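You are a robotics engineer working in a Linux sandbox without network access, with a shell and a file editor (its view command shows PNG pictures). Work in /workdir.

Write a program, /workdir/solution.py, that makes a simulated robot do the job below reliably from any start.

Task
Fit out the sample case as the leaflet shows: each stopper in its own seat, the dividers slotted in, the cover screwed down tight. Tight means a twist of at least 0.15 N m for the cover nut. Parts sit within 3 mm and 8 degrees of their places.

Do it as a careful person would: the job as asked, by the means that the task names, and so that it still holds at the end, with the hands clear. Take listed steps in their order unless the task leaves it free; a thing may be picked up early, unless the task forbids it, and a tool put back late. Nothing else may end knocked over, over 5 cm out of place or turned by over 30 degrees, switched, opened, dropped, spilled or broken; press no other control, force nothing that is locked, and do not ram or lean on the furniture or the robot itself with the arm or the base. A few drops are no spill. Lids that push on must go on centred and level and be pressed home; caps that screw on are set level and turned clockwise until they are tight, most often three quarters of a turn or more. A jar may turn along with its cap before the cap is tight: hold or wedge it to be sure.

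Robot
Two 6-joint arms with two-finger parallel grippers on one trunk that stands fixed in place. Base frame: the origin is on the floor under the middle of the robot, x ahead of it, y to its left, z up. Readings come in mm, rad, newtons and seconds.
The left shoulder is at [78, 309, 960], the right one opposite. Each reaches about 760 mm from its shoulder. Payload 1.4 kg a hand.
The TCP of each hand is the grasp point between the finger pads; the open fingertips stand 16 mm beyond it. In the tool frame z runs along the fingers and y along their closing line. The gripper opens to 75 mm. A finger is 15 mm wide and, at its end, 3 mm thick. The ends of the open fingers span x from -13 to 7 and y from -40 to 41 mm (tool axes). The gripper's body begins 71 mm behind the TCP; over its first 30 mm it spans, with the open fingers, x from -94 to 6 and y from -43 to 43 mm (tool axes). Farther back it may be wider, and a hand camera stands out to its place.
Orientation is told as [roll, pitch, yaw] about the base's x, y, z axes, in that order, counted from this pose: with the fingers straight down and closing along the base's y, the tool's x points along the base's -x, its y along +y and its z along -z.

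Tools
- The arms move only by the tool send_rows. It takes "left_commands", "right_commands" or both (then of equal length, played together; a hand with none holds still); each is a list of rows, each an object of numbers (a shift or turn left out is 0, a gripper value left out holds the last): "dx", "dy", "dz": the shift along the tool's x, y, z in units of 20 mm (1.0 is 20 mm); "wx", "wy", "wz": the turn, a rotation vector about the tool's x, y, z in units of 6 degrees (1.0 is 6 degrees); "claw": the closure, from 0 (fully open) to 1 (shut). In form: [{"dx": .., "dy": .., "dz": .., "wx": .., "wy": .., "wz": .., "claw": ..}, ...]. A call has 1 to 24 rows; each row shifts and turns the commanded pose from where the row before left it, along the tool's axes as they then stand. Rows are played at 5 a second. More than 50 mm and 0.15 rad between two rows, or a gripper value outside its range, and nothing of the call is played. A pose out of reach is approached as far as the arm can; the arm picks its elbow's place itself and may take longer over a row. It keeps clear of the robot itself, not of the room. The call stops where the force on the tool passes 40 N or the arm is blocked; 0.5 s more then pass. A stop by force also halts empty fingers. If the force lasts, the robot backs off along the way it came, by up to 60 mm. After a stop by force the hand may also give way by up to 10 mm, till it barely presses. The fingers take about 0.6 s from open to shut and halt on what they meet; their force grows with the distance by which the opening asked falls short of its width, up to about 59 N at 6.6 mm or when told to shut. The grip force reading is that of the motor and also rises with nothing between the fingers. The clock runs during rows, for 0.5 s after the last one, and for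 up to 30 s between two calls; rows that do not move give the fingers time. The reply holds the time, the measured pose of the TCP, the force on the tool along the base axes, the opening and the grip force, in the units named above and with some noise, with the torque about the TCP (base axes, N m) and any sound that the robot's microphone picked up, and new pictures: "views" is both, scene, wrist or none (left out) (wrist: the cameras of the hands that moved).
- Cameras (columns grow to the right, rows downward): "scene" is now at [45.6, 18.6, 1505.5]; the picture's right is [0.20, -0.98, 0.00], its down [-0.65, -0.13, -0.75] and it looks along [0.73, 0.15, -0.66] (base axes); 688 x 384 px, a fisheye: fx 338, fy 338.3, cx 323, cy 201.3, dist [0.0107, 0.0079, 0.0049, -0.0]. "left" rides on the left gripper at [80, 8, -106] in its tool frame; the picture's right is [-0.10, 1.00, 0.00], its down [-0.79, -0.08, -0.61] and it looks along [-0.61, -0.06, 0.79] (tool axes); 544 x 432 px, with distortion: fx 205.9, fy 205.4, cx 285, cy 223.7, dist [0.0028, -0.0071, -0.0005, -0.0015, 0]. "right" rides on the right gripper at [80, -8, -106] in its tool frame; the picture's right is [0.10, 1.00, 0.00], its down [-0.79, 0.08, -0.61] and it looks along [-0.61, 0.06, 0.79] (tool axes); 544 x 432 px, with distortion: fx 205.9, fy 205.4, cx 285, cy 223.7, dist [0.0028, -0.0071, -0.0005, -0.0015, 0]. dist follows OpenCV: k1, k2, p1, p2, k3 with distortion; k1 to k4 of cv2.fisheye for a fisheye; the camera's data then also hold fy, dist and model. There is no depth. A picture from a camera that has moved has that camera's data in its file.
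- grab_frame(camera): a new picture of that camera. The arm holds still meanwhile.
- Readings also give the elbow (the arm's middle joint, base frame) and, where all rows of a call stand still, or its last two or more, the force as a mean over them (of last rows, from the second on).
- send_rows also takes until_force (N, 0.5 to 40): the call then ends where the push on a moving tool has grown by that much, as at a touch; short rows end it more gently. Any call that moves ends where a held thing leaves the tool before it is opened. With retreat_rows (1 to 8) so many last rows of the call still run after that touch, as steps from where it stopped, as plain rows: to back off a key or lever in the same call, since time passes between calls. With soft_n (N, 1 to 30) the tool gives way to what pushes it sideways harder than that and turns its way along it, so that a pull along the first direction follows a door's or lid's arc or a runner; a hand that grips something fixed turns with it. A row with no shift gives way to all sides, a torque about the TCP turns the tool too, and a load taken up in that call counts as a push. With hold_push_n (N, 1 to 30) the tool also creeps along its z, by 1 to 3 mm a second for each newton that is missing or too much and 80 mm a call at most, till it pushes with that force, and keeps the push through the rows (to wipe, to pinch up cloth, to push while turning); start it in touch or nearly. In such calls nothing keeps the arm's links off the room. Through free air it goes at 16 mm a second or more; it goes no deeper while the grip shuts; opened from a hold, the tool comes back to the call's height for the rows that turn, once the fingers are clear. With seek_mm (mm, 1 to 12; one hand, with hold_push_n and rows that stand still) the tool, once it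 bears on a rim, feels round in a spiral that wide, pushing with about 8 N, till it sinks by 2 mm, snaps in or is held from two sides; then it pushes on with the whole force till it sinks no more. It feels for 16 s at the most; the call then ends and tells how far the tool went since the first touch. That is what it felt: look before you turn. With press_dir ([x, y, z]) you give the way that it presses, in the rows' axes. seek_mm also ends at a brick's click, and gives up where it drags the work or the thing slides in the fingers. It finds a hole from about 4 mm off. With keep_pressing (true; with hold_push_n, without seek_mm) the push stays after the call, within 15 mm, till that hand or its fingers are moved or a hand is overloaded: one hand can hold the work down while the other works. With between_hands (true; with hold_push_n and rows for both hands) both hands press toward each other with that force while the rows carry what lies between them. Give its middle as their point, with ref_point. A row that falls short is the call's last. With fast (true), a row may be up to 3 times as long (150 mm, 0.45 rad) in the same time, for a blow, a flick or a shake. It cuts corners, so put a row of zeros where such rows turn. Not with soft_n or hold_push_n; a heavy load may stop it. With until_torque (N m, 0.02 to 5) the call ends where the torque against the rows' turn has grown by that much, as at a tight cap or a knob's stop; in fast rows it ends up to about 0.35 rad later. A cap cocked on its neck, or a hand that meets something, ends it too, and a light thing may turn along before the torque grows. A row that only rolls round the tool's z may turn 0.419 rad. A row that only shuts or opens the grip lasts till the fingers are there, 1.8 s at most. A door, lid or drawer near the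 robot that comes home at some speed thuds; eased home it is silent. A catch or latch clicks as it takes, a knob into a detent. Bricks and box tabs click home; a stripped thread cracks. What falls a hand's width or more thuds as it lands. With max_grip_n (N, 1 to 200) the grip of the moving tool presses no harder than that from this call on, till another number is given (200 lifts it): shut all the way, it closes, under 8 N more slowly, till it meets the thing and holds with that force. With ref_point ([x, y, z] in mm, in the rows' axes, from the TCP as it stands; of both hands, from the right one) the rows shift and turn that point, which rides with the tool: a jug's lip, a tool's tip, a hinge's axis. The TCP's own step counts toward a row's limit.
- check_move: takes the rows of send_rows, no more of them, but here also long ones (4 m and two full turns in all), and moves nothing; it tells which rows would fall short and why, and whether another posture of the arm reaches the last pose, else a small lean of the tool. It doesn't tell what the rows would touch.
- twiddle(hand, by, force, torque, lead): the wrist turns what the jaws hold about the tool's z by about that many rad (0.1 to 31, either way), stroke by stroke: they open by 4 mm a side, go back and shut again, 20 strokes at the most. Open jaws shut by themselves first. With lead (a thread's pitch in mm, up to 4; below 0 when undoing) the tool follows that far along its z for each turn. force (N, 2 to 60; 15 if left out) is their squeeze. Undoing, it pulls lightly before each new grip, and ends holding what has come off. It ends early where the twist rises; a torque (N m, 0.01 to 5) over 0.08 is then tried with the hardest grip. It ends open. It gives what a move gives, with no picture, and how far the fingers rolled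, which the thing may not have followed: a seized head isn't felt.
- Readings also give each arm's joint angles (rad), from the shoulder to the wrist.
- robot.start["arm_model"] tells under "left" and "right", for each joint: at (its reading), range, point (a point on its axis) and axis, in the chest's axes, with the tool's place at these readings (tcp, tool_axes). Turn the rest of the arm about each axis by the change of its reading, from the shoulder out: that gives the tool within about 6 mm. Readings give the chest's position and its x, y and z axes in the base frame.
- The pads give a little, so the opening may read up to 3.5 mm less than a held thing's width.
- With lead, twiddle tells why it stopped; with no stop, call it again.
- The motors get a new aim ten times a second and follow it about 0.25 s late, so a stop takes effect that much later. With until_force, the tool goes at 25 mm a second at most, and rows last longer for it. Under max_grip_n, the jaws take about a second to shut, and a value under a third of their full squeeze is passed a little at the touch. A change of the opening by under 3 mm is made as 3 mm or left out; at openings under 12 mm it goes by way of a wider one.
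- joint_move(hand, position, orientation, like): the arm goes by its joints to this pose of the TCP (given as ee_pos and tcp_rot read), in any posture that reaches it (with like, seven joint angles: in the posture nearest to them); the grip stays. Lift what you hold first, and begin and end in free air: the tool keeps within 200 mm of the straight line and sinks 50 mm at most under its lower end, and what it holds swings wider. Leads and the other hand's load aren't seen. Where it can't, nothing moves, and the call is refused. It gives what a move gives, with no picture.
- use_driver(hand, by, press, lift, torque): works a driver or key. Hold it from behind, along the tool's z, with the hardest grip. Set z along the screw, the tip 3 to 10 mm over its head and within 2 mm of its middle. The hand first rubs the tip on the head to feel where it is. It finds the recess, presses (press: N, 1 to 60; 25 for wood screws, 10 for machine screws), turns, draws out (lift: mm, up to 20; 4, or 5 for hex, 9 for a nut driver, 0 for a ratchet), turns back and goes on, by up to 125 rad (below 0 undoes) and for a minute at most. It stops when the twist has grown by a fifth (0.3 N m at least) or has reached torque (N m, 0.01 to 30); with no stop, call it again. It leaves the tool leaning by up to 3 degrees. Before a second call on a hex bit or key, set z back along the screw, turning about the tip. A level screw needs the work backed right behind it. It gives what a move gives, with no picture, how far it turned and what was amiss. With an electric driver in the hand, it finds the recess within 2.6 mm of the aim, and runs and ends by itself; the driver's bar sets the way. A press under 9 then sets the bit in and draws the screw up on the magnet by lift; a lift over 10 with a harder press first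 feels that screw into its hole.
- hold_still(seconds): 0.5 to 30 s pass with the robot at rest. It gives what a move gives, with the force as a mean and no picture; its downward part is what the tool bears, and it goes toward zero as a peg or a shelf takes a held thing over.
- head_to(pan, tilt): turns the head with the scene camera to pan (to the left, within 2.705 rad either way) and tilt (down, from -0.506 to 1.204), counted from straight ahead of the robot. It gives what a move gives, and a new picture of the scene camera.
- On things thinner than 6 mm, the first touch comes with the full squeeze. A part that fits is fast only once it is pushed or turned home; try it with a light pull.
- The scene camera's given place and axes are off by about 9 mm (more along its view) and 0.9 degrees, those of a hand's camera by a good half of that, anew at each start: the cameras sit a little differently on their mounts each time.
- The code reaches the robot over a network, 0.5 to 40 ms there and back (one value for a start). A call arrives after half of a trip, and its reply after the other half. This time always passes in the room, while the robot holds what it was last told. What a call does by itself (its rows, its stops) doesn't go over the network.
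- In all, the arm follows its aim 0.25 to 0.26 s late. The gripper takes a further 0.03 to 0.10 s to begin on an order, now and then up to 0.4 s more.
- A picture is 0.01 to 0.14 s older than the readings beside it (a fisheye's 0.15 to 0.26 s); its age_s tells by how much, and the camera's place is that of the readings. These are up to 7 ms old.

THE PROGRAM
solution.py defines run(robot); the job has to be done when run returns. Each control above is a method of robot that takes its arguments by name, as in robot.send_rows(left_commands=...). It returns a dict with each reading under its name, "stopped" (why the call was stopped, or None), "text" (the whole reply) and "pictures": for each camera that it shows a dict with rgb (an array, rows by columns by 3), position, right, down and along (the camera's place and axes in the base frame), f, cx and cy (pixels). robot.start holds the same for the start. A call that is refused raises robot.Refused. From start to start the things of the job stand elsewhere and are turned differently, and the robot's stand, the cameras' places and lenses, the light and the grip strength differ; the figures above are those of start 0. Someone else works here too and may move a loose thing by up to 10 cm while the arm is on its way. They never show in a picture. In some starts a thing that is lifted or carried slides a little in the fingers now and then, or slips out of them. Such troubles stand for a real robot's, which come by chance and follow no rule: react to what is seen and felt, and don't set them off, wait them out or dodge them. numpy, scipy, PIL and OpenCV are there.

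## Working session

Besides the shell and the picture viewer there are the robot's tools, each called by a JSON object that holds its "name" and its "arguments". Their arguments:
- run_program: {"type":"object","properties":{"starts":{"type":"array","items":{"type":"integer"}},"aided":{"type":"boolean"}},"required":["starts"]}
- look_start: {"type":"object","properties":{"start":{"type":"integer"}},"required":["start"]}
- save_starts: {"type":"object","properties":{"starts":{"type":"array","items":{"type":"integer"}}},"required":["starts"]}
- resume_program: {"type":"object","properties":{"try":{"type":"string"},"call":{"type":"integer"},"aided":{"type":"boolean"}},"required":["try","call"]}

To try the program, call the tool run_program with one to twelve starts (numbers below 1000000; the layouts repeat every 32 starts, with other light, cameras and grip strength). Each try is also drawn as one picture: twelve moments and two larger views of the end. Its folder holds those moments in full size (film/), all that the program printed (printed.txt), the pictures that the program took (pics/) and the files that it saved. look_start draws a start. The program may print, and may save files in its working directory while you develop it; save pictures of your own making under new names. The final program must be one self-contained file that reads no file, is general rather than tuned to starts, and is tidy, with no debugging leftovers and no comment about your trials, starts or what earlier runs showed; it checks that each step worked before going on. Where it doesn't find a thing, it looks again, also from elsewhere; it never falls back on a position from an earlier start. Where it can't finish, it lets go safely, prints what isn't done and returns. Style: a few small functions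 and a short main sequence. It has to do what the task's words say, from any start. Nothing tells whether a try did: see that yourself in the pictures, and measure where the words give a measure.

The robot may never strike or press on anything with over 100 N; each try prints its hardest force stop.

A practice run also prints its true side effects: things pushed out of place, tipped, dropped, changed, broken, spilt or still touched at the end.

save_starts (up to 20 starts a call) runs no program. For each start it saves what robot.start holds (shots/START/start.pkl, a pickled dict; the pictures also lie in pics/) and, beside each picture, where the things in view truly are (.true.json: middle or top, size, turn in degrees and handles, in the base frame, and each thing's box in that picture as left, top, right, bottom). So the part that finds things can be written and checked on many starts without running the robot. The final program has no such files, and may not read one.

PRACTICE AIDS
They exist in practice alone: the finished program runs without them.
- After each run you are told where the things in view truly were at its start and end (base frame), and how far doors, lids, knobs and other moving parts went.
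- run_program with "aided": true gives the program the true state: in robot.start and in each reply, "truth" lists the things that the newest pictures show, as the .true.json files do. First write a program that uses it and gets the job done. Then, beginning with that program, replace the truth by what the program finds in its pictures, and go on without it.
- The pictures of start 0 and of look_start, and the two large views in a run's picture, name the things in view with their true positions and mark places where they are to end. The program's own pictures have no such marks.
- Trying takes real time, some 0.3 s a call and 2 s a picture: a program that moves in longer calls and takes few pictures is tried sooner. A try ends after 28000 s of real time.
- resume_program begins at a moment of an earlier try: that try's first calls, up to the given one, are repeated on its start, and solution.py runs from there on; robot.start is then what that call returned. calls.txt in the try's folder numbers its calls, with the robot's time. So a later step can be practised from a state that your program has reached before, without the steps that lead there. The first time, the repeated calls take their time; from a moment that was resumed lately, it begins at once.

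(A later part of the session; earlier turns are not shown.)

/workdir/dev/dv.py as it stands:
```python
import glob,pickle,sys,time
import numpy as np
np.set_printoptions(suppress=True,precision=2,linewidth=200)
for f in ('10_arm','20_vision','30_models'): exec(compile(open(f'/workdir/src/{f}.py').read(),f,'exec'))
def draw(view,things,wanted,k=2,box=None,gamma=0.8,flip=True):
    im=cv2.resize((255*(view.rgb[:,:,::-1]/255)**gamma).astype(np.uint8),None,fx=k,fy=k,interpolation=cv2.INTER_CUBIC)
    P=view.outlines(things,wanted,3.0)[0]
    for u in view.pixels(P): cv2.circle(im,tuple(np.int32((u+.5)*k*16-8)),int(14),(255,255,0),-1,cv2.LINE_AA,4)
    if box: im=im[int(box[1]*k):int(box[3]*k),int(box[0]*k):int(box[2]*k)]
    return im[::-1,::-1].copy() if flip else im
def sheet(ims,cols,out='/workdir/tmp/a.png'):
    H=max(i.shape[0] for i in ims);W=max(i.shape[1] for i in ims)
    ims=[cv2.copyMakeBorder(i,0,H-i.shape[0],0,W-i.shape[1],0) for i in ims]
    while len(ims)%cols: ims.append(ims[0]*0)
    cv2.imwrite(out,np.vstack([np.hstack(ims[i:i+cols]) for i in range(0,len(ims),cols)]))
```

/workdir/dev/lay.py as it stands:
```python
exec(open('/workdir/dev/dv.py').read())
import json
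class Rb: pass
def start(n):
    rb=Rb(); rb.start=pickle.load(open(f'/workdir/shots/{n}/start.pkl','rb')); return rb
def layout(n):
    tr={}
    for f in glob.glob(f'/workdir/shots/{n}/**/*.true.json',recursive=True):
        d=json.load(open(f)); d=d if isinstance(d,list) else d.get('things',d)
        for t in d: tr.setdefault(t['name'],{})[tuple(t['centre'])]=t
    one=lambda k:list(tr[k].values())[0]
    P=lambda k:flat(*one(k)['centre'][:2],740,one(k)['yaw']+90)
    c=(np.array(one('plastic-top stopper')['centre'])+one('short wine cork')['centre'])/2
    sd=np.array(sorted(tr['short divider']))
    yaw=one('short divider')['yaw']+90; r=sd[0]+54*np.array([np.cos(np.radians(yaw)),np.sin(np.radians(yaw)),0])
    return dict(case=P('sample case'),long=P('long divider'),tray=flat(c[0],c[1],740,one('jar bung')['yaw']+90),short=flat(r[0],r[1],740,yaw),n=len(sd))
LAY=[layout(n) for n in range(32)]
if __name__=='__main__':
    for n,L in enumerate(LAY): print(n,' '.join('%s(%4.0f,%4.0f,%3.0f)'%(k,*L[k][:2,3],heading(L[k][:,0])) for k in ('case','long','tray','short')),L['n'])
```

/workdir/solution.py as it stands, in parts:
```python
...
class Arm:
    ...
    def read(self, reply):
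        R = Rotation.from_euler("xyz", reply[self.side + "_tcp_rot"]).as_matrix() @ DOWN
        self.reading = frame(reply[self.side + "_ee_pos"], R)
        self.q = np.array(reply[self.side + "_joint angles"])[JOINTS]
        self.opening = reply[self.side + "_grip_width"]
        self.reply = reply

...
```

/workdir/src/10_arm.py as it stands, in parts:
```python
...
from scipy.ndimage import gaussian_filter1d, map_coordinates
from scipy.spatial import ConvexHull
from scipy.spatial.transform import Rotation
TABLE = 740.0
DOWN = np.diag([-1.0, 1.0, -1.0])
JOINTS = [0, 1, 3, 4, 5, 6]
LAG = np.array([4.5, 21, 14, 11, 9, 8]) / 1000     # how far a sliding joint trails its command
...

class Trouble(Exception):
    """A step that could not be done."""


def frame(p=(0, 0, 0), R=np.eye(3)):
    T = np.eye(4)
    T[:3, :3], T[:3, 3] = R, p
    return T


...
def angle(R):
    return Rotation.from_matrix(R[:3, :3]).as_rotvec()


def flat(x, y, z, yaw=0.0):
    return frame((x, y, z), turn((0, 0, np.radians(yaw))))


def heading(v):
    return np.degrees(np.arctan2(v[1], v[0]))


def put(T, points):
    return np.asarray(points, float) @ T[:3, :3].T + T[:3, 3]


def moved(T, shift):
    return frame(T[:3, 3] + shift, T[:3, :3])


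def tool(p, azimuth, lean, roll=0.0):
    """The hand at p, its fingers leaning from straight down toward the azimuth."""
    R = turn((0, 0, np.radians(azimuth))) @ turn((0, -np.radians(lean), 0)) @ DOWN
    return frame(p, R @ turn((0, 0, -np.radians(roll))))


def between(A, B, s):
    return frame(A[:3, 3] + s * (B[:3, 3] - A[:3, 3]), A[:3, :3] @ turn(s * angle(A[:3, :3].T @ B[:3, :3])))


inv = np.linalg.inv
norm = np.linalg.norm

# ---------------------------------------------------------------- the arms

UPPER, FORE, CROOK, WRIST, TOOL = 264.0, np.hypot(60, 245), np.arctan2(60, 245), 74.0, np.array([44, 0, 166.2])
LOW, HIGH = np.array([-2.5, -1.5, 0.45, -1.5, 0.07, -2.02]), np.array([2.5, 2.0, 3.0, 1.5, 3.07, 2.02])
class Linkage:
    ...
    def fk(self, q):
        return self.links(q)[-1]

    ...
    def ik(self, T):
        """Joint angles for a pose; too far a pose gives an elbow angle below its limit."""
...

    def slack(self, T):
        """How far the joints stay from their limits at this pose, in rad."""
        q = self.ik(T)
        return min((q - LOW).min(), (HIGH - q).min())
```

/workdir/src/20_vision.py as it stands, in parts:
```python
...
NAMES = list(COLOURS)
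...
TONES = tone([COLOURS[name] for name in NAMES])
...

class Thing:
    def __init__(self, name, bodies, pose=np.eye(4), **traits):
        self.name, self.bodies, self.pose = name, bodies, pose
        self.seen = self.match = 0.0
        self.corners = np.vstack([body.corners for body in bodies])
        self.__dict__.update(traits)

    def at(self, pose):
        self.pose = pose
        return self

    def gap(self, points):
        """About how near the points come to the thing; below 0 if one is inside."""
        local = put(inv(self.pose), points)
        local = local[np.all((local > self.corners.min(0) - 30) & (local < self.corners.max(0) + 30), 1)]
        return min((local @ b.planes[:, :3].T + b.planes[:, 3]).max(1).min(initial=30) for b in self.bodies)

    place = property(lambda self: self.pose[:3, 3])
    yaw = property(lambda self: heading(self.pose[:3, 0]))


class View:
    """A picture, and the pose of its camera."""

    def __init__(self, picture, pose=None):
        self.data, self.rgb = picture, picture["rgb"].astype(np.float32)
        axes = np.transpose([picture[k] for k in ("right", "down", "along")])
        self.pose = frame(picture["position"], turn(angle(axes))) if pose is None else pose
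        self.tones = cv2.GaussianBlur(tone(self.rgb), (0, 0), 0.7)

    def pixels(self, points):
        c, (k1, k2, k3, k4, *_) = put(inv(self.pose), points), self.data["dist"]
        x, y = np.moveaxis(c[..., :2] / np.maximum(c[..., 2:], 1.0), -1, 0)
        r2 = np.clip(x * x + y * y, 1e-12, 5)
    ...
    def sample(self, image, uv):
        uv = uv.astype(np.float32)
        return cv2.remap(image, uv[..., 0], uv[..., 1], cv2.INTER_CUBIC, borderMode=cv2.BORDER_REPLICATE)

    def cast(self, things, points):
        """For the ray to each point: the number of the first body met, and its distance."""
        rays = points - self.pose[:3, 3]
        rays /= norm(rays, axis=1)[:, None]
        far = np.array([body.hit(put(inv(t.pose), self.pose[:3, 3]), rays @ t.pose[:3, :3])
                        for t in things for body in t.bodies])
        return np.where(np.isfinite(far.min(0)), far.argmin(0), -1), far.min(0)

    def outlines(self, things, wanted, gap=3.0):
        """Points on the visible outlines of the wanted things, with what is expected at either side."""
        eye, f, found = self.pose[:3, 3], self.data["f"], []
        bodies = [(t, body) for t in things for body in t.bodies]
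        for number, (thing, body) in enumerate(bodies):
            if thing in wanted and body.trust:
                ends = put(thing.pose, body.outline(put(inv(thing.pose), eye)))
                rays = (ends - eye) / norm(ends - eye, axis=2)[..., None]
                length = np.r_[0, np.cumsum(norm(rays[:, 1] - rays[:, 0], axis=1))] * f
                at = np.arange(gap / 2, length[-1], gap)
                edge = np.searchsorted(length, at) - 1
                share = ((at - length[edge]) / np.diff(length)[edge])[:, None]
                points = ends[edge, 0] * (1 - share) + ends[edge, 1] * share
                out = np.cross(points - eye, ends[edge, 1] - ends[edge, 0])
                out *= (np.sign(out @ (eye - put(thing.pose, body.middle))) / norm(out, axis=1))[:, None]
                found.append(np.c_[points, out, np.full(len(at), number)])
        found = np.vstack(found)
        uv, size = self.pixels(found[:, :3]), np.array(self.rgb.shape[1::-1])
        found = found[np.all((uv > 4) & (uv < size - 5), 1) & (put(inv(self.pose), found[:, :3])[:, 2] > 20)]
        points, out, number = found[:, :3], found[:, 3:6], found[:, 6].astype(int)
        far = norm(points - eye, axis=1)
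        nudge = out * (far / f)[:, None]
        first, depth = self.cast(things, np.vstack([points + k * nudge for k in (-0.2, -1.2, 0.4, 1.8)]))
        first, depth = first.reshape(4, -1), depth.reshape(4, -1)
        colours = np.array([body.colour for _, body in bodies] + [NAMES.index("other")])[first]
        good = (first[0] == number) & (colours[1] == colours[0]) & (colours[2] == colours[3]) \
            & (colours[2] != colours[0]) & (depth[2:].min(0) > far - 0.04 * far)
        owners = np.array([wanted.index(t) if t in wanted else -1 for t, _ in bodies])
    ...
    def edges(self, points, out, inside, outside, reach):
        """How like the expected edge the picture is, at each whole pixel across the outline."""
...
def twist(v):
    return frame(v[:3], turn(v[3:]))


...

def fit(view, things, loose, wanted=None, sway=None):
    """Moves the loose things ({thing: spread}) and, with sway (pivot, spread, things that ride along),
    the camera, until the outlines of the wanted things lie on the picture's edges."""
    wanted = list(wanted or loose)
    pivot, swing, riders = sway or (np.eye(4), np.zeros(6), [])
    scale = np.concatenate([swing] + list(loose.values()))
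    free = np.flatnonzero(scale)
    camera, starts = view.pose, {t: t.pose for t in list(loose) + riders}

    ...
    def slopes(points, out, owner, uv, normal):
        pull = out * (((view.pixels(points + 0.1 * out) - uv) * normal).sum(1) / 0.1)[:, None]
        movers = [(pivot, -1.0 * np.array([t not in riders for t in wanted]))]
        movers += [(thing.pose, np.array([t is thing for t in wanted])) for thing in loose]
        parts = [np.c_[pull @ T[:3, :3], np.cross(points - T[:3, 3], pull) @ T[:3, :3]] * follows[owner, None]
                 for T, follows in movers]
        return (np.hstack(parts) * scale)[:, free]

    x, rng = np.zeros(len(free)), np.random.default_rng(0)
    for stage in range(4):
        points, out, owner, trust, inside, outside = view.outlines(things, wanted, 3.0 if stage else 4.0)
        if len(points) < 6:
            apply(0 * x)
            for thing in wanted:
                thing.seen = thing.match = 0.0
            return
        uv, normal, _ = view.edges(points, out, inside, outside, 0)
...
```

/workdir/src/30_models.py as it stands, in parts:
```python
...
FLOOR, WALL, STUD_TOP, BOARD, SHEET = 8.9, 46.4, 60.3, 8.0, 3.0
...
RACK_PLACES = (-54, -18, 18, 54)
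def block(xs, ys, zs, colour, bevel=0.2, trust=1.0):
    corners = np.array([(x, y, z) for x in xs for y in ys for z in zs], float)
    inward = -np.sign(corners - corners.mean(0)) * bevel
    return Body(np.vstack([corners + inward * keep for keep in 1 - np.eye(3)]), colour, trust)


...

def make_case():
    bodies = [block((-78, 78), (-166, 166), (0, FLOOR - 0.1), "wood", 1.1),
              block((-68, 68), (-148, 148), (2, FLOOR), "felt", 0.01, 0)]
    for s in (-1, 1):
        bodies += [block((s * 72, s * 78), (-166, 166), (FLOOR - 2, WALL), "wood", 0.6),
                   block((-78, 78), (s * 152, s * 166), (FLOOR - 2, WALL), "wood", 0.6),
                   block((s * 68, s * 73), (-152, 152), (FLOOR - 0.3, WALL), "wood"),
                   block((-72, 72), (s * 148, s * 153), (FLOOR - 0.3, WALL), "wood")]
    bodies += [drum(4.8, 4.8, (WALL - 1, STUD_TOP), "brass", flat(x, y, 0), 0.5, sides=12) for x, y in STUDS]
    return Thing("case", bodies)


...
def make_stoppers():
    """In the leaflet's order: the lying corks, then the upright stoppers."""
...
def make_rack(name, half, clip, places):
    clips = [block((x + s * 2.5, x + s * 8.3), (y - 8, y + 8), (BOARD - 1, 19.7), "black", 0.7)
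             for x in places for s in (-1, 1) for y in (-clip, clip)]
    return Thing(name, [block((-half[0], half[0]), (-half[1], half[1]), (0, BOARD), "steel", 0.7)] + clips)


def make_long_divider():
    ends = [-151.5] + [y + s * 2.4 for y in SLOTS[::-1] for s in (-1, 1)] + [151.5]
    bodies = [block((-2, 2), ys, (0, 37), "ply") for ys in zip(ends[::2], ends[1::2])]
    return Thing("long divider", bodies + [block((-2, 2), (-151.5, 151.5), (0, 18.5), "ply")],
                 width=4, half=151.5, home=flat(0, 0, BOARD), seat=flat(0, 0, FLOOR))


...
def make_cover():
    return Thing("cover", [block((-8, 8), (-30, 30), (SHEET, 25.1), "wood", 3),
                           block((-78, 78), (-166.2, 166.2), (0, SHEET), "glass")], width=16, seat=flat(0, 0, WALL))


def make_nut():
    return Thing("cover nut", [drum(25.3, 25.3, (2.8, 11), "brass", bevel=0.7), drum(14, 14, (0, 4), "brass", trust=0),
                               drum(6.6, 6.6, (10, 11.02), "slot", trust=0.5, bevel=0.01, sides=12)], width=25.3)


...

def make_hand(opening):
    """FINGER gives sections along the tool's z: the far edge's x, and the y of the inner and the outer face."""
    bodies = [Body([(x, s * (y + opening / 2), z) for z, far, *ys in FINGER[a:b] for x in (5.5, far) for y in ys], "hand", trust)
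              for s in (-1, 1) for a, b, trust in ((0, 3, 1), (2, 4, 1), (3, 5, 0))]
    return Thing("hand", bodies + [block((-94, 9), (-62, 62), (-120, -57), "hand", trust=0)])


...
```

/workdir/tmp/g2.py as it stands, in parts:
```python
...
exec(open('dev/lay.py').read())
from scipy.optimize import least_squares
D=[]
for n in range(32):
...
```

View /workdir/tmp/a.png

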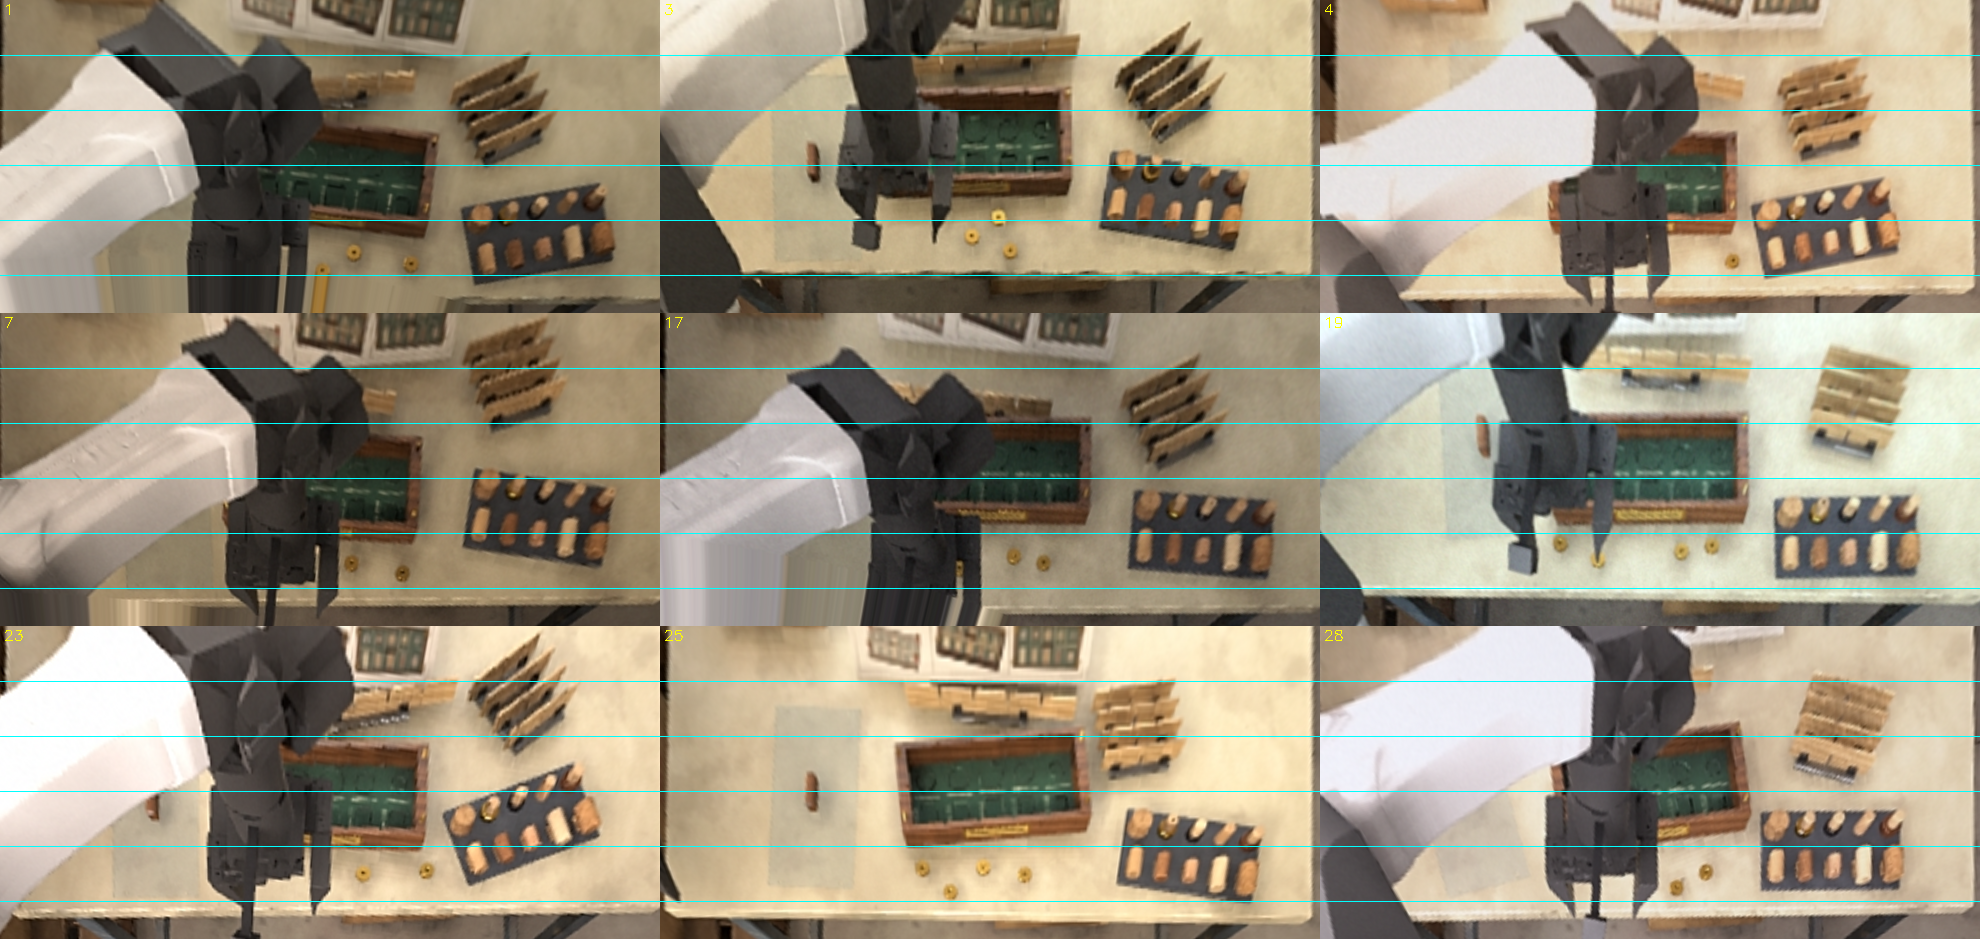

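```bash
cd /workdir; python - <<'E'
import re
p='src/20_vision.py'; s=open(p).read()
a=s.index('class Thing:'); b=s.index('class View:')
s=s[:a]+'''class Thing:
    """A rigid thing. It may ride on another one, its base: a stopper on the tray, a nut in the hand."""

    def __init__(self, name, bodies, **traits):
        self.name, self.bodies, self.base, self.local = name, bodies, None, np.eye(4)
        self.seen = self.match = 0.0
        self.__dict__.update(traits)

    pose = property(lambda self: self.base.pose @ self.local if self.base else self.local)
    place = property(lambda self: self.pose[:3, 3])
    yaw = property(lambda self: heading(self.pose[:3, 0]))
    corners = property(lambda self: np.vstack([body.corners for body in self.bodies]))

    def at(self, pose):
        self.local = inv(self.base.pose) @ pose if self.base else pose
        return self

    def on(self, base, local=None):
        pose = self.pose if local is None else base.pose @ local
        self.base = base
        return self.at(pose)

    def rides(self, other):
        return self is other or bool(self.base) and self.base.rides(other)

    def gap(self, points):
        """About how near the points come to the thing; below 0 if one is inside."""
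        local, corners = put(inv(self.pose), points), self.corners
        local = local[np.all((local > corners.min(0) - 30) & (local < corners.max(0) + 30), 1)]
        return min((local @ b.planes[:, :3].T + b.planes[:, 3]).max(1).min(initial=30) for b in self.bodies)


'''+s[b:]
a=s.index('def fit('); b=s.index('    x, rng = np.zeros')
s=s[:a]+'''def fit(view, things, loose, wanted=None, hand=None, sway=np.zeros(6)):
    """Moves the loose things ({thing: spread}), and sways the camera along with its hand,
    until the outlines of the wanted things lie on the picture's edges."""
    wanted = list(wanted or loose)
    scale = np.concatenate([sway] + list(loose.values()))
    free, pivot = np.flatnonzero(scale), frame((hand or view).pose[:3, 3])
    camera, grip, starts = view.pose, hand and hand.pose, [thing.local for thing in loose]

    def apply(x):
        v = np.zeros(len(scale))
        v[free] = x * scale[free]
        shift = pivot @ twist(v[:6]) @ inv(pivot)
        view.pose = shift @ camera
        if hand:
            hand.at(shift @ grip)
        for thing, start, own in zip(loose, starts, v[6:].reshape(-1, 6)):
            thing.local = start @ twist(own)

    def slopes(points, out, owner, uv, normal):
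        pull = out * (((view.pixels(points + 0.1 * out) - uv) * normal).sum(1) / 0.1)[:, None]
        movers = [(pivot, -1.0 * np.array([not t.rides(hand) for t in wanted]))]
        movers += [(thing.pose, np.array([t.rides(thing) for t in wanted])) for thing in loose]
        parts = [np.c_[pull @ T[:3, :3], np.cross(points - T[:3, 3], pull) @ T[:3, :3]] * follows[owner, None]
                 for T, follows in movers]
        return (np.hstack(parts) * scale)[:, free]

'''+s[b:]
s=s.replace('''    def outlines(self, things, wanted, gap=3.0):''','''    def colours(self, things, points):
        """What is expected in the direction of each point."""
        palette = np.array([body.colour for t in things for body in t.bodies] + [NAMES.index("other")])
        return palette[self.cast(things, points.reshape(-1, 3))[0]].reshape(points.shape[:-1])

    def shows(self, points):
        uv, size = self.pixels(points), np.array(self.rgb.shape[1::-1])
        return np.all((uv > 4) & (uv < size - 5), -1) & (put(inv(self.pose), points)[..., 2] > 20)

    def outlines(self, things, wanted, gap=3.0):''')
s=s.replace('''        uv, size = self.pixels(found[:, :3]), np.array(self.rgb.shape[1::-1])
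        found = found[np.all((uv > 4) & (uv < size - 5), 1) & (put(inv(self.pose), found[:, :3])[:, 2] > 20)]
''','''        found = found[self.shows(found[:, :3])]
''')
s+='''

def grid(centre, half, step, z):
    xs, ys = (c + np.arange(-(h // step), h // step + 1) * step for c, h in zip(centre, np.broadcast_to(half, 2)))
    return np.stack(np.broadcast_arrays(xs[:, None], ys[None], z), -1)


def likeness(view, things, points):
    """How like each known colour the picture is at the points, the light being judged by the table."""
    table = grid((600, 0), (200, 560), 12, TABLE)
    table = table[view.shows(table) & (view.colours(things, table) == 0)]
    tint = np.median(view.sample(view.tones, view.pixels(table[None]))[0], 0) - TONES[0]
    off = (view.sample(view.tones, view.pixels(points)) - tint)[..., None, :] - TONES
    return np.exp(-((off / TONE_SPREAD) ** 2).sum(-1) / 2)


def spot(view, things, thing, centre, half, yaws, z=TABLE, count=1):
    """The likeliest upright poses of a thing, and what rides on it, in an area: by its patches of colour."""
    parts, others = [t for t in things if t.rides(thing)], [t for t in things if not t.rides(thing)]
    size = max(norm(put(inv(thing.pose) @ t.pose, t.corners), axis=1).max() for t in parts) + 30
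    step, before = min(size / 25, 5.0), thing.pose
    patch = grid(centre, size, step, z)
    area = grid(centre, np.array(half) + size, step, z)
    like = likeness(view, others, area)
    like[~view.shows(area) | (view.colours(others, area) == NAMES.index("hand"))] = 0.3
    like = like.astype(np.float32)
    scores = []
    for yaw in yaws:
        thing.at(flat(*centre[:2], z, yaw))
        labels = view.colours(parts, patch)
        inside = labels != NAMES.index("other")
        rim = cv2.dilate(inside.astype(np.uint8), np.ones((7, 7))).astype(bool) & ~inside
        scores.append(sum(cv2.matchTemplate(like[..., k], np.float32(labels == k), cv2.TM_CCORR) for k in set(labels[inside]))
                      / inside.sum())
        ...
'''
open(p,'w').write(s)
E
sed -n 1,20p src/20_vision.py >/dev/null; echo ok
```

```text
ok
```

```bash
cd /workdir; python - <<'E'
p='src/20_vision.py'; s=open(p).read()
a=s.index('def likeness(')
s=s[:a]+'''def likeness(view, things, points):
    """How like each known colour the picture is at the points, the light being judged by the table."""
    table = grid((600, 0), (200, 560), 12, TABLE)
    table = table[view.shows(table) & (view.colours(things, table) == NAMES.index("table"))]
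    tint = np.median(view.sample(view.tones, view.pixels(table[None]))[0], 0) - TONES[0] if len(table) else 0
    off = (view.sample(view.tones, view.pixels(points)) - tint)[..., None, :] - TONES
    return np.float32(1 / (1 + ((off / (0.13, 0.13, 0.13)) ** 2).sum(-1)))


def spot(view, things, thing, centre, half, yaws, z=TABLE, count=1):
    """The poses in an area at which a thing, and what rides on it, best explains the picture's colours."""
    parts, others = [t for t in things if t.rides(thing)], [t for t in things if not t.rides(thing)]
    size = max(norm(put(inv(thing.pose) @ t.pose, t.corners), axis=1).max() for t in parts) + 30
    step, before = min(size / 22, 5.0), thing.local
    patch, area = grid(centre, size, step, z), grid(centre, np.add(half, size), step, z)
    like, behind = likeness(view, others, area), view.colours(others, area)
    open_ = np.float32(view.shows(area) & (behind != NAMES.index("hand")))
    explained = np.take_along_axis(like, behind[..., None], -1)[..., 0]
    mean = lambda image, mask: cv2.matchTemplate(image * open_, np.float32(mask) / mask.sum(), cv2.TM_CCORR)
    scores = []
    for yaw in yaws:
        thing.at(flat(*centre[:2], z, yaw))
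        labels = view.colours(parts, patch)
        inside = ~np.isin(labels, (NAMES.index("other"), NAMES.index("glass")))
        rim = cv2.dilate(np.uint8(inside), np.ones((7, 7))) > cv2.dilate(np.uint8(inside), np.ones((3, 3)))
        gain = sum(mean(like[..., k] - explained, labels == k) * np.mean(labels[inside] == k) for k in set(labels[inside]))
        scores.append(gain + 0.5 * mean(explained - 0.6, rim))
    thing.local, scores, found = before, np.array(scores), []
    places = area[len(patch) // 2:, len(patch) // 2:][:scores.shape[1], :scores.shape[2]]
    for _ in range(count):
        k, i, j = np.unravel_index(scores.argmax(), scores.shape)
        found.append((scores[k, i, j], flat(*places[i, j], yaws[k])))
        scores[:, norm(places - places[i, j], axis=2) < 24] = -1
    return found
'''
open(p,'w').write(s)
p='src/30_models.py'; s=open(p).read()
s=s.replace('''def make_case():''','''def make_table():
    return Thing("table", [block((340, 1000), (-600, 600), (TABLE - 30, TABLE), "table", trust=0)])


def make_tray():
    return Thing("tray", [block((-69.5, 69.5), (-124.3, 124.3), (0, BOARD), "board", 0.7)])


def make_case():''')
open(p,'w').write(s)
E
cat > tmp/d1.py <<'E'
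__name__='x'
exec(open('dev/lay.py').read())
def world():
    W=dict(table=make_table(),case=make_case(),tray=make_tray(),short=make_rack('short rack',(72,55),45,RACK_PLACES),long=make_rack('long rack',(18,70),60,(0,)),cover=make_cover())
    parts=[s.on(W['tray'],s.home) for s in make_stoppers()]+[d.on(W['short'],d.home) for d in map(make_short_divider,RACK_PLACES)]
    d=make_long_divider(); parts.append(d.on(W['long'],d.home))
    return W,parts
AREAS=dict(case=((585,0),(80,80),range(-21,22,3)),tray=((505,-345),(90,100),range(-30,31,4)),short=((715,-310),(100,110),range(-48,49,6)),long=((725,-20),(80,140),range(-21,22,3)),cover=((625,315),(110,100),range(-32,33,8)))
if 1:
  ims=[]
  for n in range(32):
    v=View(start(n).start['pictures']['scene']); W,parts=world(); th=[W['table']]; out=''; t=time.time()
    for k,(c,h,ys) in AREAS.items():
        th+=[x for x in [W[k]]+parts if x.rides(W[k])]
        (sc,P),=spot(v,th,W[k],c,h,ys); W[k].at(P)
        if k in LAY[n]: out+=' %s %.2f (%3.0f %3.0f %3.0f)'%(k,sc,*(P-LAY[n][k])[:2,3],heading(P[:,0])-heading(LAY[n][k][:,0]))
        else: out+=' %s %.2f (%3.0f %3.0f %3.0f)'%(k,sc,*P[:2,3],heading(P[:,0]))
    nut=make_nut(); f=spot(v,th+[nut],nut,(450,0),(80,210),[0],count=5)
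    print(n,out,' nuts',' '.join('%.2f'%s for s,P in f),'%.1fs'%(time.time()-t))
E
python tmp/d1.py
```

```text
Traceback (most recent call last):
  File "/workdir/tmp/d1.py", line 15, in <module>
    (sc,P),=spot(v,th,W[k],c,h,ys); W[k].at(P)
            ~~~~^^^^^^^^^^^^^^^^^^
  File "20_vision", line 296, in spot
  File "20_vision", line 296, in <genexpr>
  File "20_vision", line 289, in <lambda>
cv2.error: OpenCV(4.12.0) /io/opencv/modules/imgproc/src/templmatch.cpp:1168: error: (-215:Assertion failed) (depth == CV_8U || depth == CV_32F) && type == _templ.type() && _img.dims() <= 2 in function 'matchTemplate'
```

```bash
cd /workdir; sed -i 's|np.float32(mask) / mask.sum(), cv2.TM_CCORR|np.float32(mask / mask.sum()), cv2.TM_CCORR|' src/20_vision.py; python tmp/d1.py
```

```text
0  case 0.19 (-12  -2   0) tray 0.34 (-17  -4  -1) short 0.45 (-15  -8  -2) long 0.23 (-10  -3  -2) cover -0.08 (570 320  32)  nuts 0.22 0.21 0.20 0.17 -0.12 0.7s
1  case -0.02 (-24   1   1) tray 0.43 (-22  -8   0) short 0.31 (-22  -3   0) long 0.13 (-19   0  -2) cover -0.17 (735 300 -32)  nuts 0.07 0.05 0.05 0.04 0.04 0.7s
2  case 0.03 ( 28  16   0) tray 0.36 ( 29  12   1) short 0.48 ( 35  12  -1) long 0.13 ( 35  16   1) cover -0.18 (545 225  16)  nuts 0.20 0.20 -0.12 -0.15 -0.16 0.7s
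3  case -0.04 ( 16  17   2) tray 0.39 ( 28  11  -1) short 0.19 ( 21  14   2) long 0.15 ( 24  13   0) cover -0.07 (525 235 -24)  nuts 0.09 0.09 -0.12 -0.15 -0.16 0.7s
4  case -0.05 (-52  -5  19) tray 0.24 ( -4   6  -1) short 0.41 (-16  11  -3) long 0.04 (-18   4   0) cover -0.46 (695 365  32)  nuts 0.14 -0.11 -0.14 -0.15 -0.17 0.7s
5  case -0.06 ( 14   8  -2) tray 0.50 ( 10  10  -2) short 0.27 ( 10  17  -3) long 0.19 ( 15  15  -1) cover -0.13 (730 285 -32)  nuts 0.21 0.02 -0.14 -0.20 -0.20 0.7s
6  case -0.07 (-45  -8  15) tray 0.37 ( -8  -9  -1) short 0.25 (-16  -5   0) long -0.07 (-12 -107  14) cover -0.41 (710 370  32)  nuts -0.04 -0.10 -0.12 -0.17 -0.17 0.7s
7  case -0.08 ( -1  -4   0) tray 0.47 (  4  -6  -1) short 0.43 ( 10  -2   0) long -0.06 ( 42  -9 -15) cover -0.37 (670 230 -16)  nuts 0.16 0.15 -0.15 -0.17 -0.18 0.7s
8  case 0.10 (-19  14   2) tray 0.34 (-12  12  -1) short 0.40 (-11  14  -1) long 0.24 (-18  19   0) cover -0.18 (660 280  32)  nuts 0.12 0.12 0.11 0.08 -0.15 0.7s
9  case -0.04 (  3  14  -1) tray 0.42 (  8  15   0) short 0.45 (  3  14  -1) long -0.06 (-38  13  19) cover -0.39 (735 255  32)  nuts 0.18 0.12 -0.14 -0.15 -0.15 0.7s
10  case -0.03 (  4  33  -2) tray 0.44 (  1  32   1) short 0.34 ( -8  39  -3) long 0.03 ( 13  29  -8) cover -0.21 (735 215 -32)  nuts 0.16 0.16 -0.14 -0.17 -0.18 0.7s
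11  case -0.18 (-27  19   5) tray 0.05 ( -8  21   2) short 0.15 (-12  23   2) long -0.08 ( 15 -77  -2) cover -0.41 (615 400  32)  nuts 0.16 0.01 -0.15 -0.20 -0.20 0.7s
12  case -0.03 ( -4   2   0) tray 0.48 ( -3  -1   2) short 0.40 (  2  -1  -2) long 0.08 (-10   0   2) cover -0.18 (735 290 -32)  nuts 0.17 0.16 0.05 0.05 0.05 0.7s
13  case 0.09 ( -4   2   2) tray 0.42 (  2  -1   0) short 0.45 (  5   1   0) long 0.27 (  2   3  -1) cover -0.16 (725 225  32)  nuts 0.18 0.17 0.16 0.15 -0.12 0.7s
14  case -0.20 (-12   0   9) tray 0.03 (  8  -1  -2) short 0.22 (  9   6  -2) long -0.02 ( 62 -87   2) cover -0.52 (720 400  32)  nuts 0.13 -0.23 -0.23 -0.23 -0.23 0.7s
15  case -0.04 (  1  26  -1) tray 0.44 ( -3  28   1) short 0.44 ( -3  28  -2) long -0.01 ( 19 -10 -10) cover -0.20 (515 245   0)  nuts 0.13 0.11 0.03 -0.13 -0.16 0.7s
16  case -0.07 ( 17  -9  -2) tray 0.44 (  7  -2   0) short 0.46 (  7  -9  -3) long 0.06 ( 21 -17  -6) cover -0.42 (710 215 -32)  nuts 0.20 0.15 -0.14 -0.15 -0.17 0.7s
17  case -0.03 (-14  -3   1) tray 0.43 (-12  -3  -1) short 0.34 (-14  -1  -2) long 0.02 (-17   2   1) cover -0.17 (735 300 -32)  nuts 0.14 0.12 0.00 0.00 0.00 0.7s
18  case -0.18 (  6   1  -3) tray 0.03 (  7  -1   1) short 0.30 (  3   1  -1) long 0.02 ( 22 -32 -18) cover -0.13 (730 280 -32)  nuts 0.11 0.11 0.01 0.01 0.01 0.6s
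19  case 0.11 ( 18  -6  -1) tray 0.38 ( 10 -13   0) short 0.45 ( 18 -16   1) long 0.26 ( 25  -8   0) cover -0.10 (515 240 -24)  nuts 0.08 0.08 -0.00 -0.04 -0.15 0.7s
20  case 0.17 (  0   0   0) tray 0.39 (  4  -4   2) short 0.36 (  5   3   0) long 0.11 (  0   5   0) cover -0.31 (575 285  32)  nuts 0.14 0.14 0.11 0.11 -0.15 0.7s
21  case 0.01 ( 13   2  -2) tray 0.35 ( 13   4   1) short 0.31 ( 18   6  -2) long 0.06 ( 13 -65   9) cover -0.19 (520 280   0)  nuts 0.17 0.17 0.15 -0.17 -0.18 0.7s
22  case -0.24 (-13   0  -2) tray -0.08 (-12  -3   0) short 0.29 (-13   2   3) long 0.10 (-30 -122   7) cover -0.22 (735 225 -32)  nuts 0.19 0.16 -0.01 -0.01 -0.01 0.6s
23  case -0.03 (  3  -3   2) tray 0.38 ( 10  -6   2) short 0.30 ( 12  -3   0) long 0.22 (  9  -7   0) cover -0.21 (560 310  32)  nuts 0.15 0.10 -0.13 -0.13 -0.15 0.6s
24  case -0.07 (-18  -6   2) tray 0.39 (-11  -6  -2) short 0.52 (-17  -7  -4) long -0.08 (-65 -13  20) cover -0.39 (695 215 -32)  nuts 0.15 0.07 -0.15 -0.18 -0.18 0.6s
25  case 0.15 ( -9   0   0) tray 0.33 ( -8   8  -2) short 0.37 (-15   8   2) long 0.28 ( -8   0   1) cover -0.25 (585 310  32)  nuts 0.10 0.08 0.06 0.06 -0.14 0.6s
26  case 0.04 (  7 -19  -1) tray 0.35 (  2 -22  -2) short 0.55 (  8 -25   0) long 0.27 (  7 -21   1) cover -0.20 (530 220   8)  nuts 0.14 0.14 0.11 0.08 -0.18 0.6s
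27  case -0.16 ( -2 -21   3) tray 0.11 (  9 -24  -2) short 0.23 ( 10 -18   4) long 0.06 ( 24 -89  -4) cover -0.45 (735 250  24)  nuts 0.20 0.17 -0.06 -0.16 -0.20 0.6s
28  case -0.03 (  2   8   2) tray 0.32 (  9  10   2) short 0.53 (  9   9  -2) long -0.11 (-99  50  10) cover -0.27 (625 215 -16)  nuts 0.22 0.21 -0.11 -0.14 -0.19 0.6s
29  case 0.03 (  8  -4   0) tray 0.35 ( 10  -0   0) short 0.43 (  7   3   0) long 0.07 ( 10  -4   1) cover -0.16 (585 220   8)  nuts 0.20 0.15 -0.04 -0.15 -0.15 0.6s
30  case -0.10 (-22   4   5) tray 0.28 ( -8  -4   0) short 0.13 ( -8   4   3) long -0.04 ( -9  10   0) cover -0.19 (720 220   0)  nuts 0.07 0.04 0.02 0.01 0.00 0.6s
31  case -0.11 (  7   2  -1) tray 0.37 ( 12  -6   0) short 0.47 ( 15  -5  -3) long 0.08 ( 13 -10  -2) cover -0.46 (710 275  32)  nuts 0.18 0.16 -0.14 -0.16 -0.17 0.6s
```

```bash
cd /workdir; python - <<'E'
p='src/10_arm.py'; s=open(p).read()
s=s.replace('''from scipy.spatial import ConvexHull''','''from scipy.optimize import least_squares
from scipy.spatial import ConvexHull''')
a=s.index('JOINTS = '); b=s.index('\n\nclass Trouble')
s=s[:a]+'UP = np.array([0.0, 0, 1])\n'+s[b:]
a=s.index('    def slack(self, T):')
s=s[:a]+'''    @staticmethod
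    def slack(q):
        """How far the joints stay from their limits, in rad."""
        return min((q - LOW).min(), (HIGH - q).min())
'''
s=s.replace("# ---------------------------------------------------------------- the arms\n","# ---------------------------------------------------------------- the arms' geometry\n")
open(p,'w').write(s)
E
cat > src/40_motion.py <<'E'


# ---------------------------------------------------------------- moving an arm with soft, sticky joints

LAG = np.array([4.5, 21, 14, 11, 9, 8]) / 1000      # how far a sliding joint trails its command
BIAS = np.array([0, -2, -2, -2, 0, 0]) / 1000       # the command that leaves a joint unloaded
STIFFNESS = np.array([80, 80, 80, 10, 10, 10]) * 1000.0
CLEAR = TABLE + 115                                 # the height at which a hand passes over everything


class Arm(Linkage):
    """The hand is truly at drift @ fk(q + offsets) @ tip, and its camera at hand @ eye."""

    def __init__(self, robot, side):
        super().__init__(side)
        self.robot, self.hand = robot, Thing("hand", [])
        self.offsets, self.tip, self.drift = np.zeros(6), np.eye(4), np.eye(4)
        self.read(robot.start)
        self.mount = self.eye = inv(self.reading) @ View(robot.start["pictures"][side]).pose
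        self.sync()

    pose = property(lambda self: self.hand.pose)

    def true(self, q):
        return self.drift @ self.fk(q + self.offsets) @ self.tip

    def solve(self, T):
        return self.ik(inv(self.drift) @ T @ inv(self.tip)) - self.offsets

    def room(self, T):
        return self.slack(self.solve(T))

    def facing(self, p, lean, roll=0.0):
        return tool(p, heading(p - self.base), lean, self.sign * roll)

    def over(self, p, lean=0, roll=0.0):
        """The hand at p, leaning outward by at least that much and by as much as it takes to reach."""
        poses = [self.facing(p, more, roll) for more in range(lean, 58, 2)]
        return next((T for T in poses if self.room(T) > 0.2), poses[-1])

    def note(self, reading):
        self.reading, self.q = reading, self.ik(reading)
        self.hand.at(self.true(self.q))

    def read(self, reply):
        R = Rotation.from_euler("xyz", reply[self.side + "_tcp_rot"]).as_matrix() @ DOWN
        self.note(frame(reply[self.side + "_ee_pos"], R))
        self.opening, self.reply = reply[self.side + "_grip_width"], reply

    def view(self):
        view = View(self.robot.grab_frame(camera=self.side)["pictures"][self.side])
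        self.note(view.pose @ inv(self.mount))
        self.hand.bodies, view.pose = hand_bodies(self.opening), self.pose @ self.eye
        return view

    def sync(self):
        """Makes the commanded pose known, by commanding the present one outright."""
        self.aim = self.reading
        rpy = Rotation.from_matrix(self.aim[:3, :3] @ DOWN).as_euler("xyz")
        self.read(self.robot.joint_move(hand=self.side, position=self.aim[:3, 3].tolist(), orientation=rpy.tolist()))

    def send(self, rows, **options):
        for k in range(0, len(rows), 24):
            self.read(self.robot.send_rows(**{self.side + "_commands": rows[k:k + 24]}, **options))
            if self.reply["stopped"]:
                why = self.reply["stopped"]
                self.sync()
                raise Trouble(f"the {self.side} arm was stopped: {why}")

    def play(self, commands, **options):
        """Plays joint commands, one a row."""
        rows = []
        for q in commands:
            start, goal = self.aim, self.fk(np.clip(q, LOW - 0.05, HIGH + 0.03))
            whole = inv(start) @ goal
            n = int(max(norm(whole[:3, 3]) / 48, norm(angle(whole)) / 0.14)) + 1
            for k in range(n):
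                pose = between(start, goal, (k + 1) / n)
                step, self.aim = inv(self.aim) @ pose, pose
                values = np.r_[step[:3, 3] / 20, np.degrees(angle(step)) / 6].tolist()
                rows.append(dict(zip(("dx", "dy", "dz", "wx", "wy", "wz"), values)))
        self.send(rows, **options)

    def jaws(self, opening, force=200):
        self.send([{"claw": float(np.clip(1 - opening / 75, 0, 1))}], max_grip_n=force)

    def follow(self, path, **options):
        """Follows joint angles, commanding ahead by what friction holds back."""
        way = np.clip(np.diff(np.vstack([self.q, path]), axis=0) / 0.004, -1, 1)
        commands = list(path + BIAS + way * LAG)
        self.play(commands + commands[-1:], **options)

    def line(self, goals, step):
        path, start = [], self.pose
        for goal in goals:
            whole = inv(start) @ goal
            n = int(max(norm(whole[:3, 3]), 300 * norm(angle(whole))) / step) + 1
            path += [self.solve(between(start, goal, (k + 1) / n)) for k in range(n)]
            start = goal
        return np.array(path)

    def glide(self, *goals, step=15.0, **options):
        path = self.line(goals, step)
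        if min(map(self.slack, path)) < -0.03:
            raise Trouble(f"the {self.side} arm can't reach {goals[-1][:3, 3].round()}")
        self.follow(path, **options)

    def travel(self, goal, clear=CLEAR, step=35.0):
        """Goes up, across and down."""
        self.drift = np.eye(4)
        self.note(self.reading)
        start, end = (moved(T, UP * max(clear - T[2, 3], 0)) for T in (self.pose, goal))
        across = [start, end]
        if min(map(self.slack, self.line(across, step))) < 0:
            poses = [self.true(q) for q in np.linspace(self.solve(start), self.solve(end), 12)]
            across = [moved(T, UP * max(clear - T[2, 3], 0)) for T in poses]
        self.glide(*across, goal, step=step)

    def rest(self):
        self.travel(self.facing(np.array([360, -430 * self.sign, 950]), 10))
E
python - <<'E'
p='/workdir/src/30_models.py'; s=open(p).read()
s=s.replace('def make_hand(opening):','def hand_bodies(opening):').replace('''    return Thing("hand", bodies + [block((-94, 9), (-62, 62), (-120, -57), "hand", trust=0)])''','''    return bodies + [block((-94, 9), (-62, 62), (-120, -57), "hand", trust=0)]''')
open(p,'w').write(s)
E
cat > dev/build.sh <<'E'
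#!/bin/bash
# usage: dev/build.sh [dev files appended after the source]
cd /workdir; cat src/*.py "$@" > solution.py; python -c "import ast;ast.parse(open('solution.py').read())" && wc -l solution.py
E
chmod +x dev/build.sh
cat > dev/x1.py <<'E'
import pickle
def run(robot):
    L,R=Arm(robot,'left'),Arm(robot,'right')
    L.rest(); R.rest()
    robot.head_to(pan=0,tilt=0.9)
    out={'scene':robot.grab_frame(camera='scene')['pictures']['scene']}
    for a in (L,R):
        a.jaws(40); w=a.opening
        a.travel(a.over(np.array([500,-100*a.sign,900.]),20)); v=a.view(); out[a.side]=(v.data,a.q,w)
        a.rest()
    pickle.dump(out,open('d.pkl','wb')); print(w,R.reply['t'])
E
dev/build.sh dev/x1.py
```

```text
659 solution.py
```

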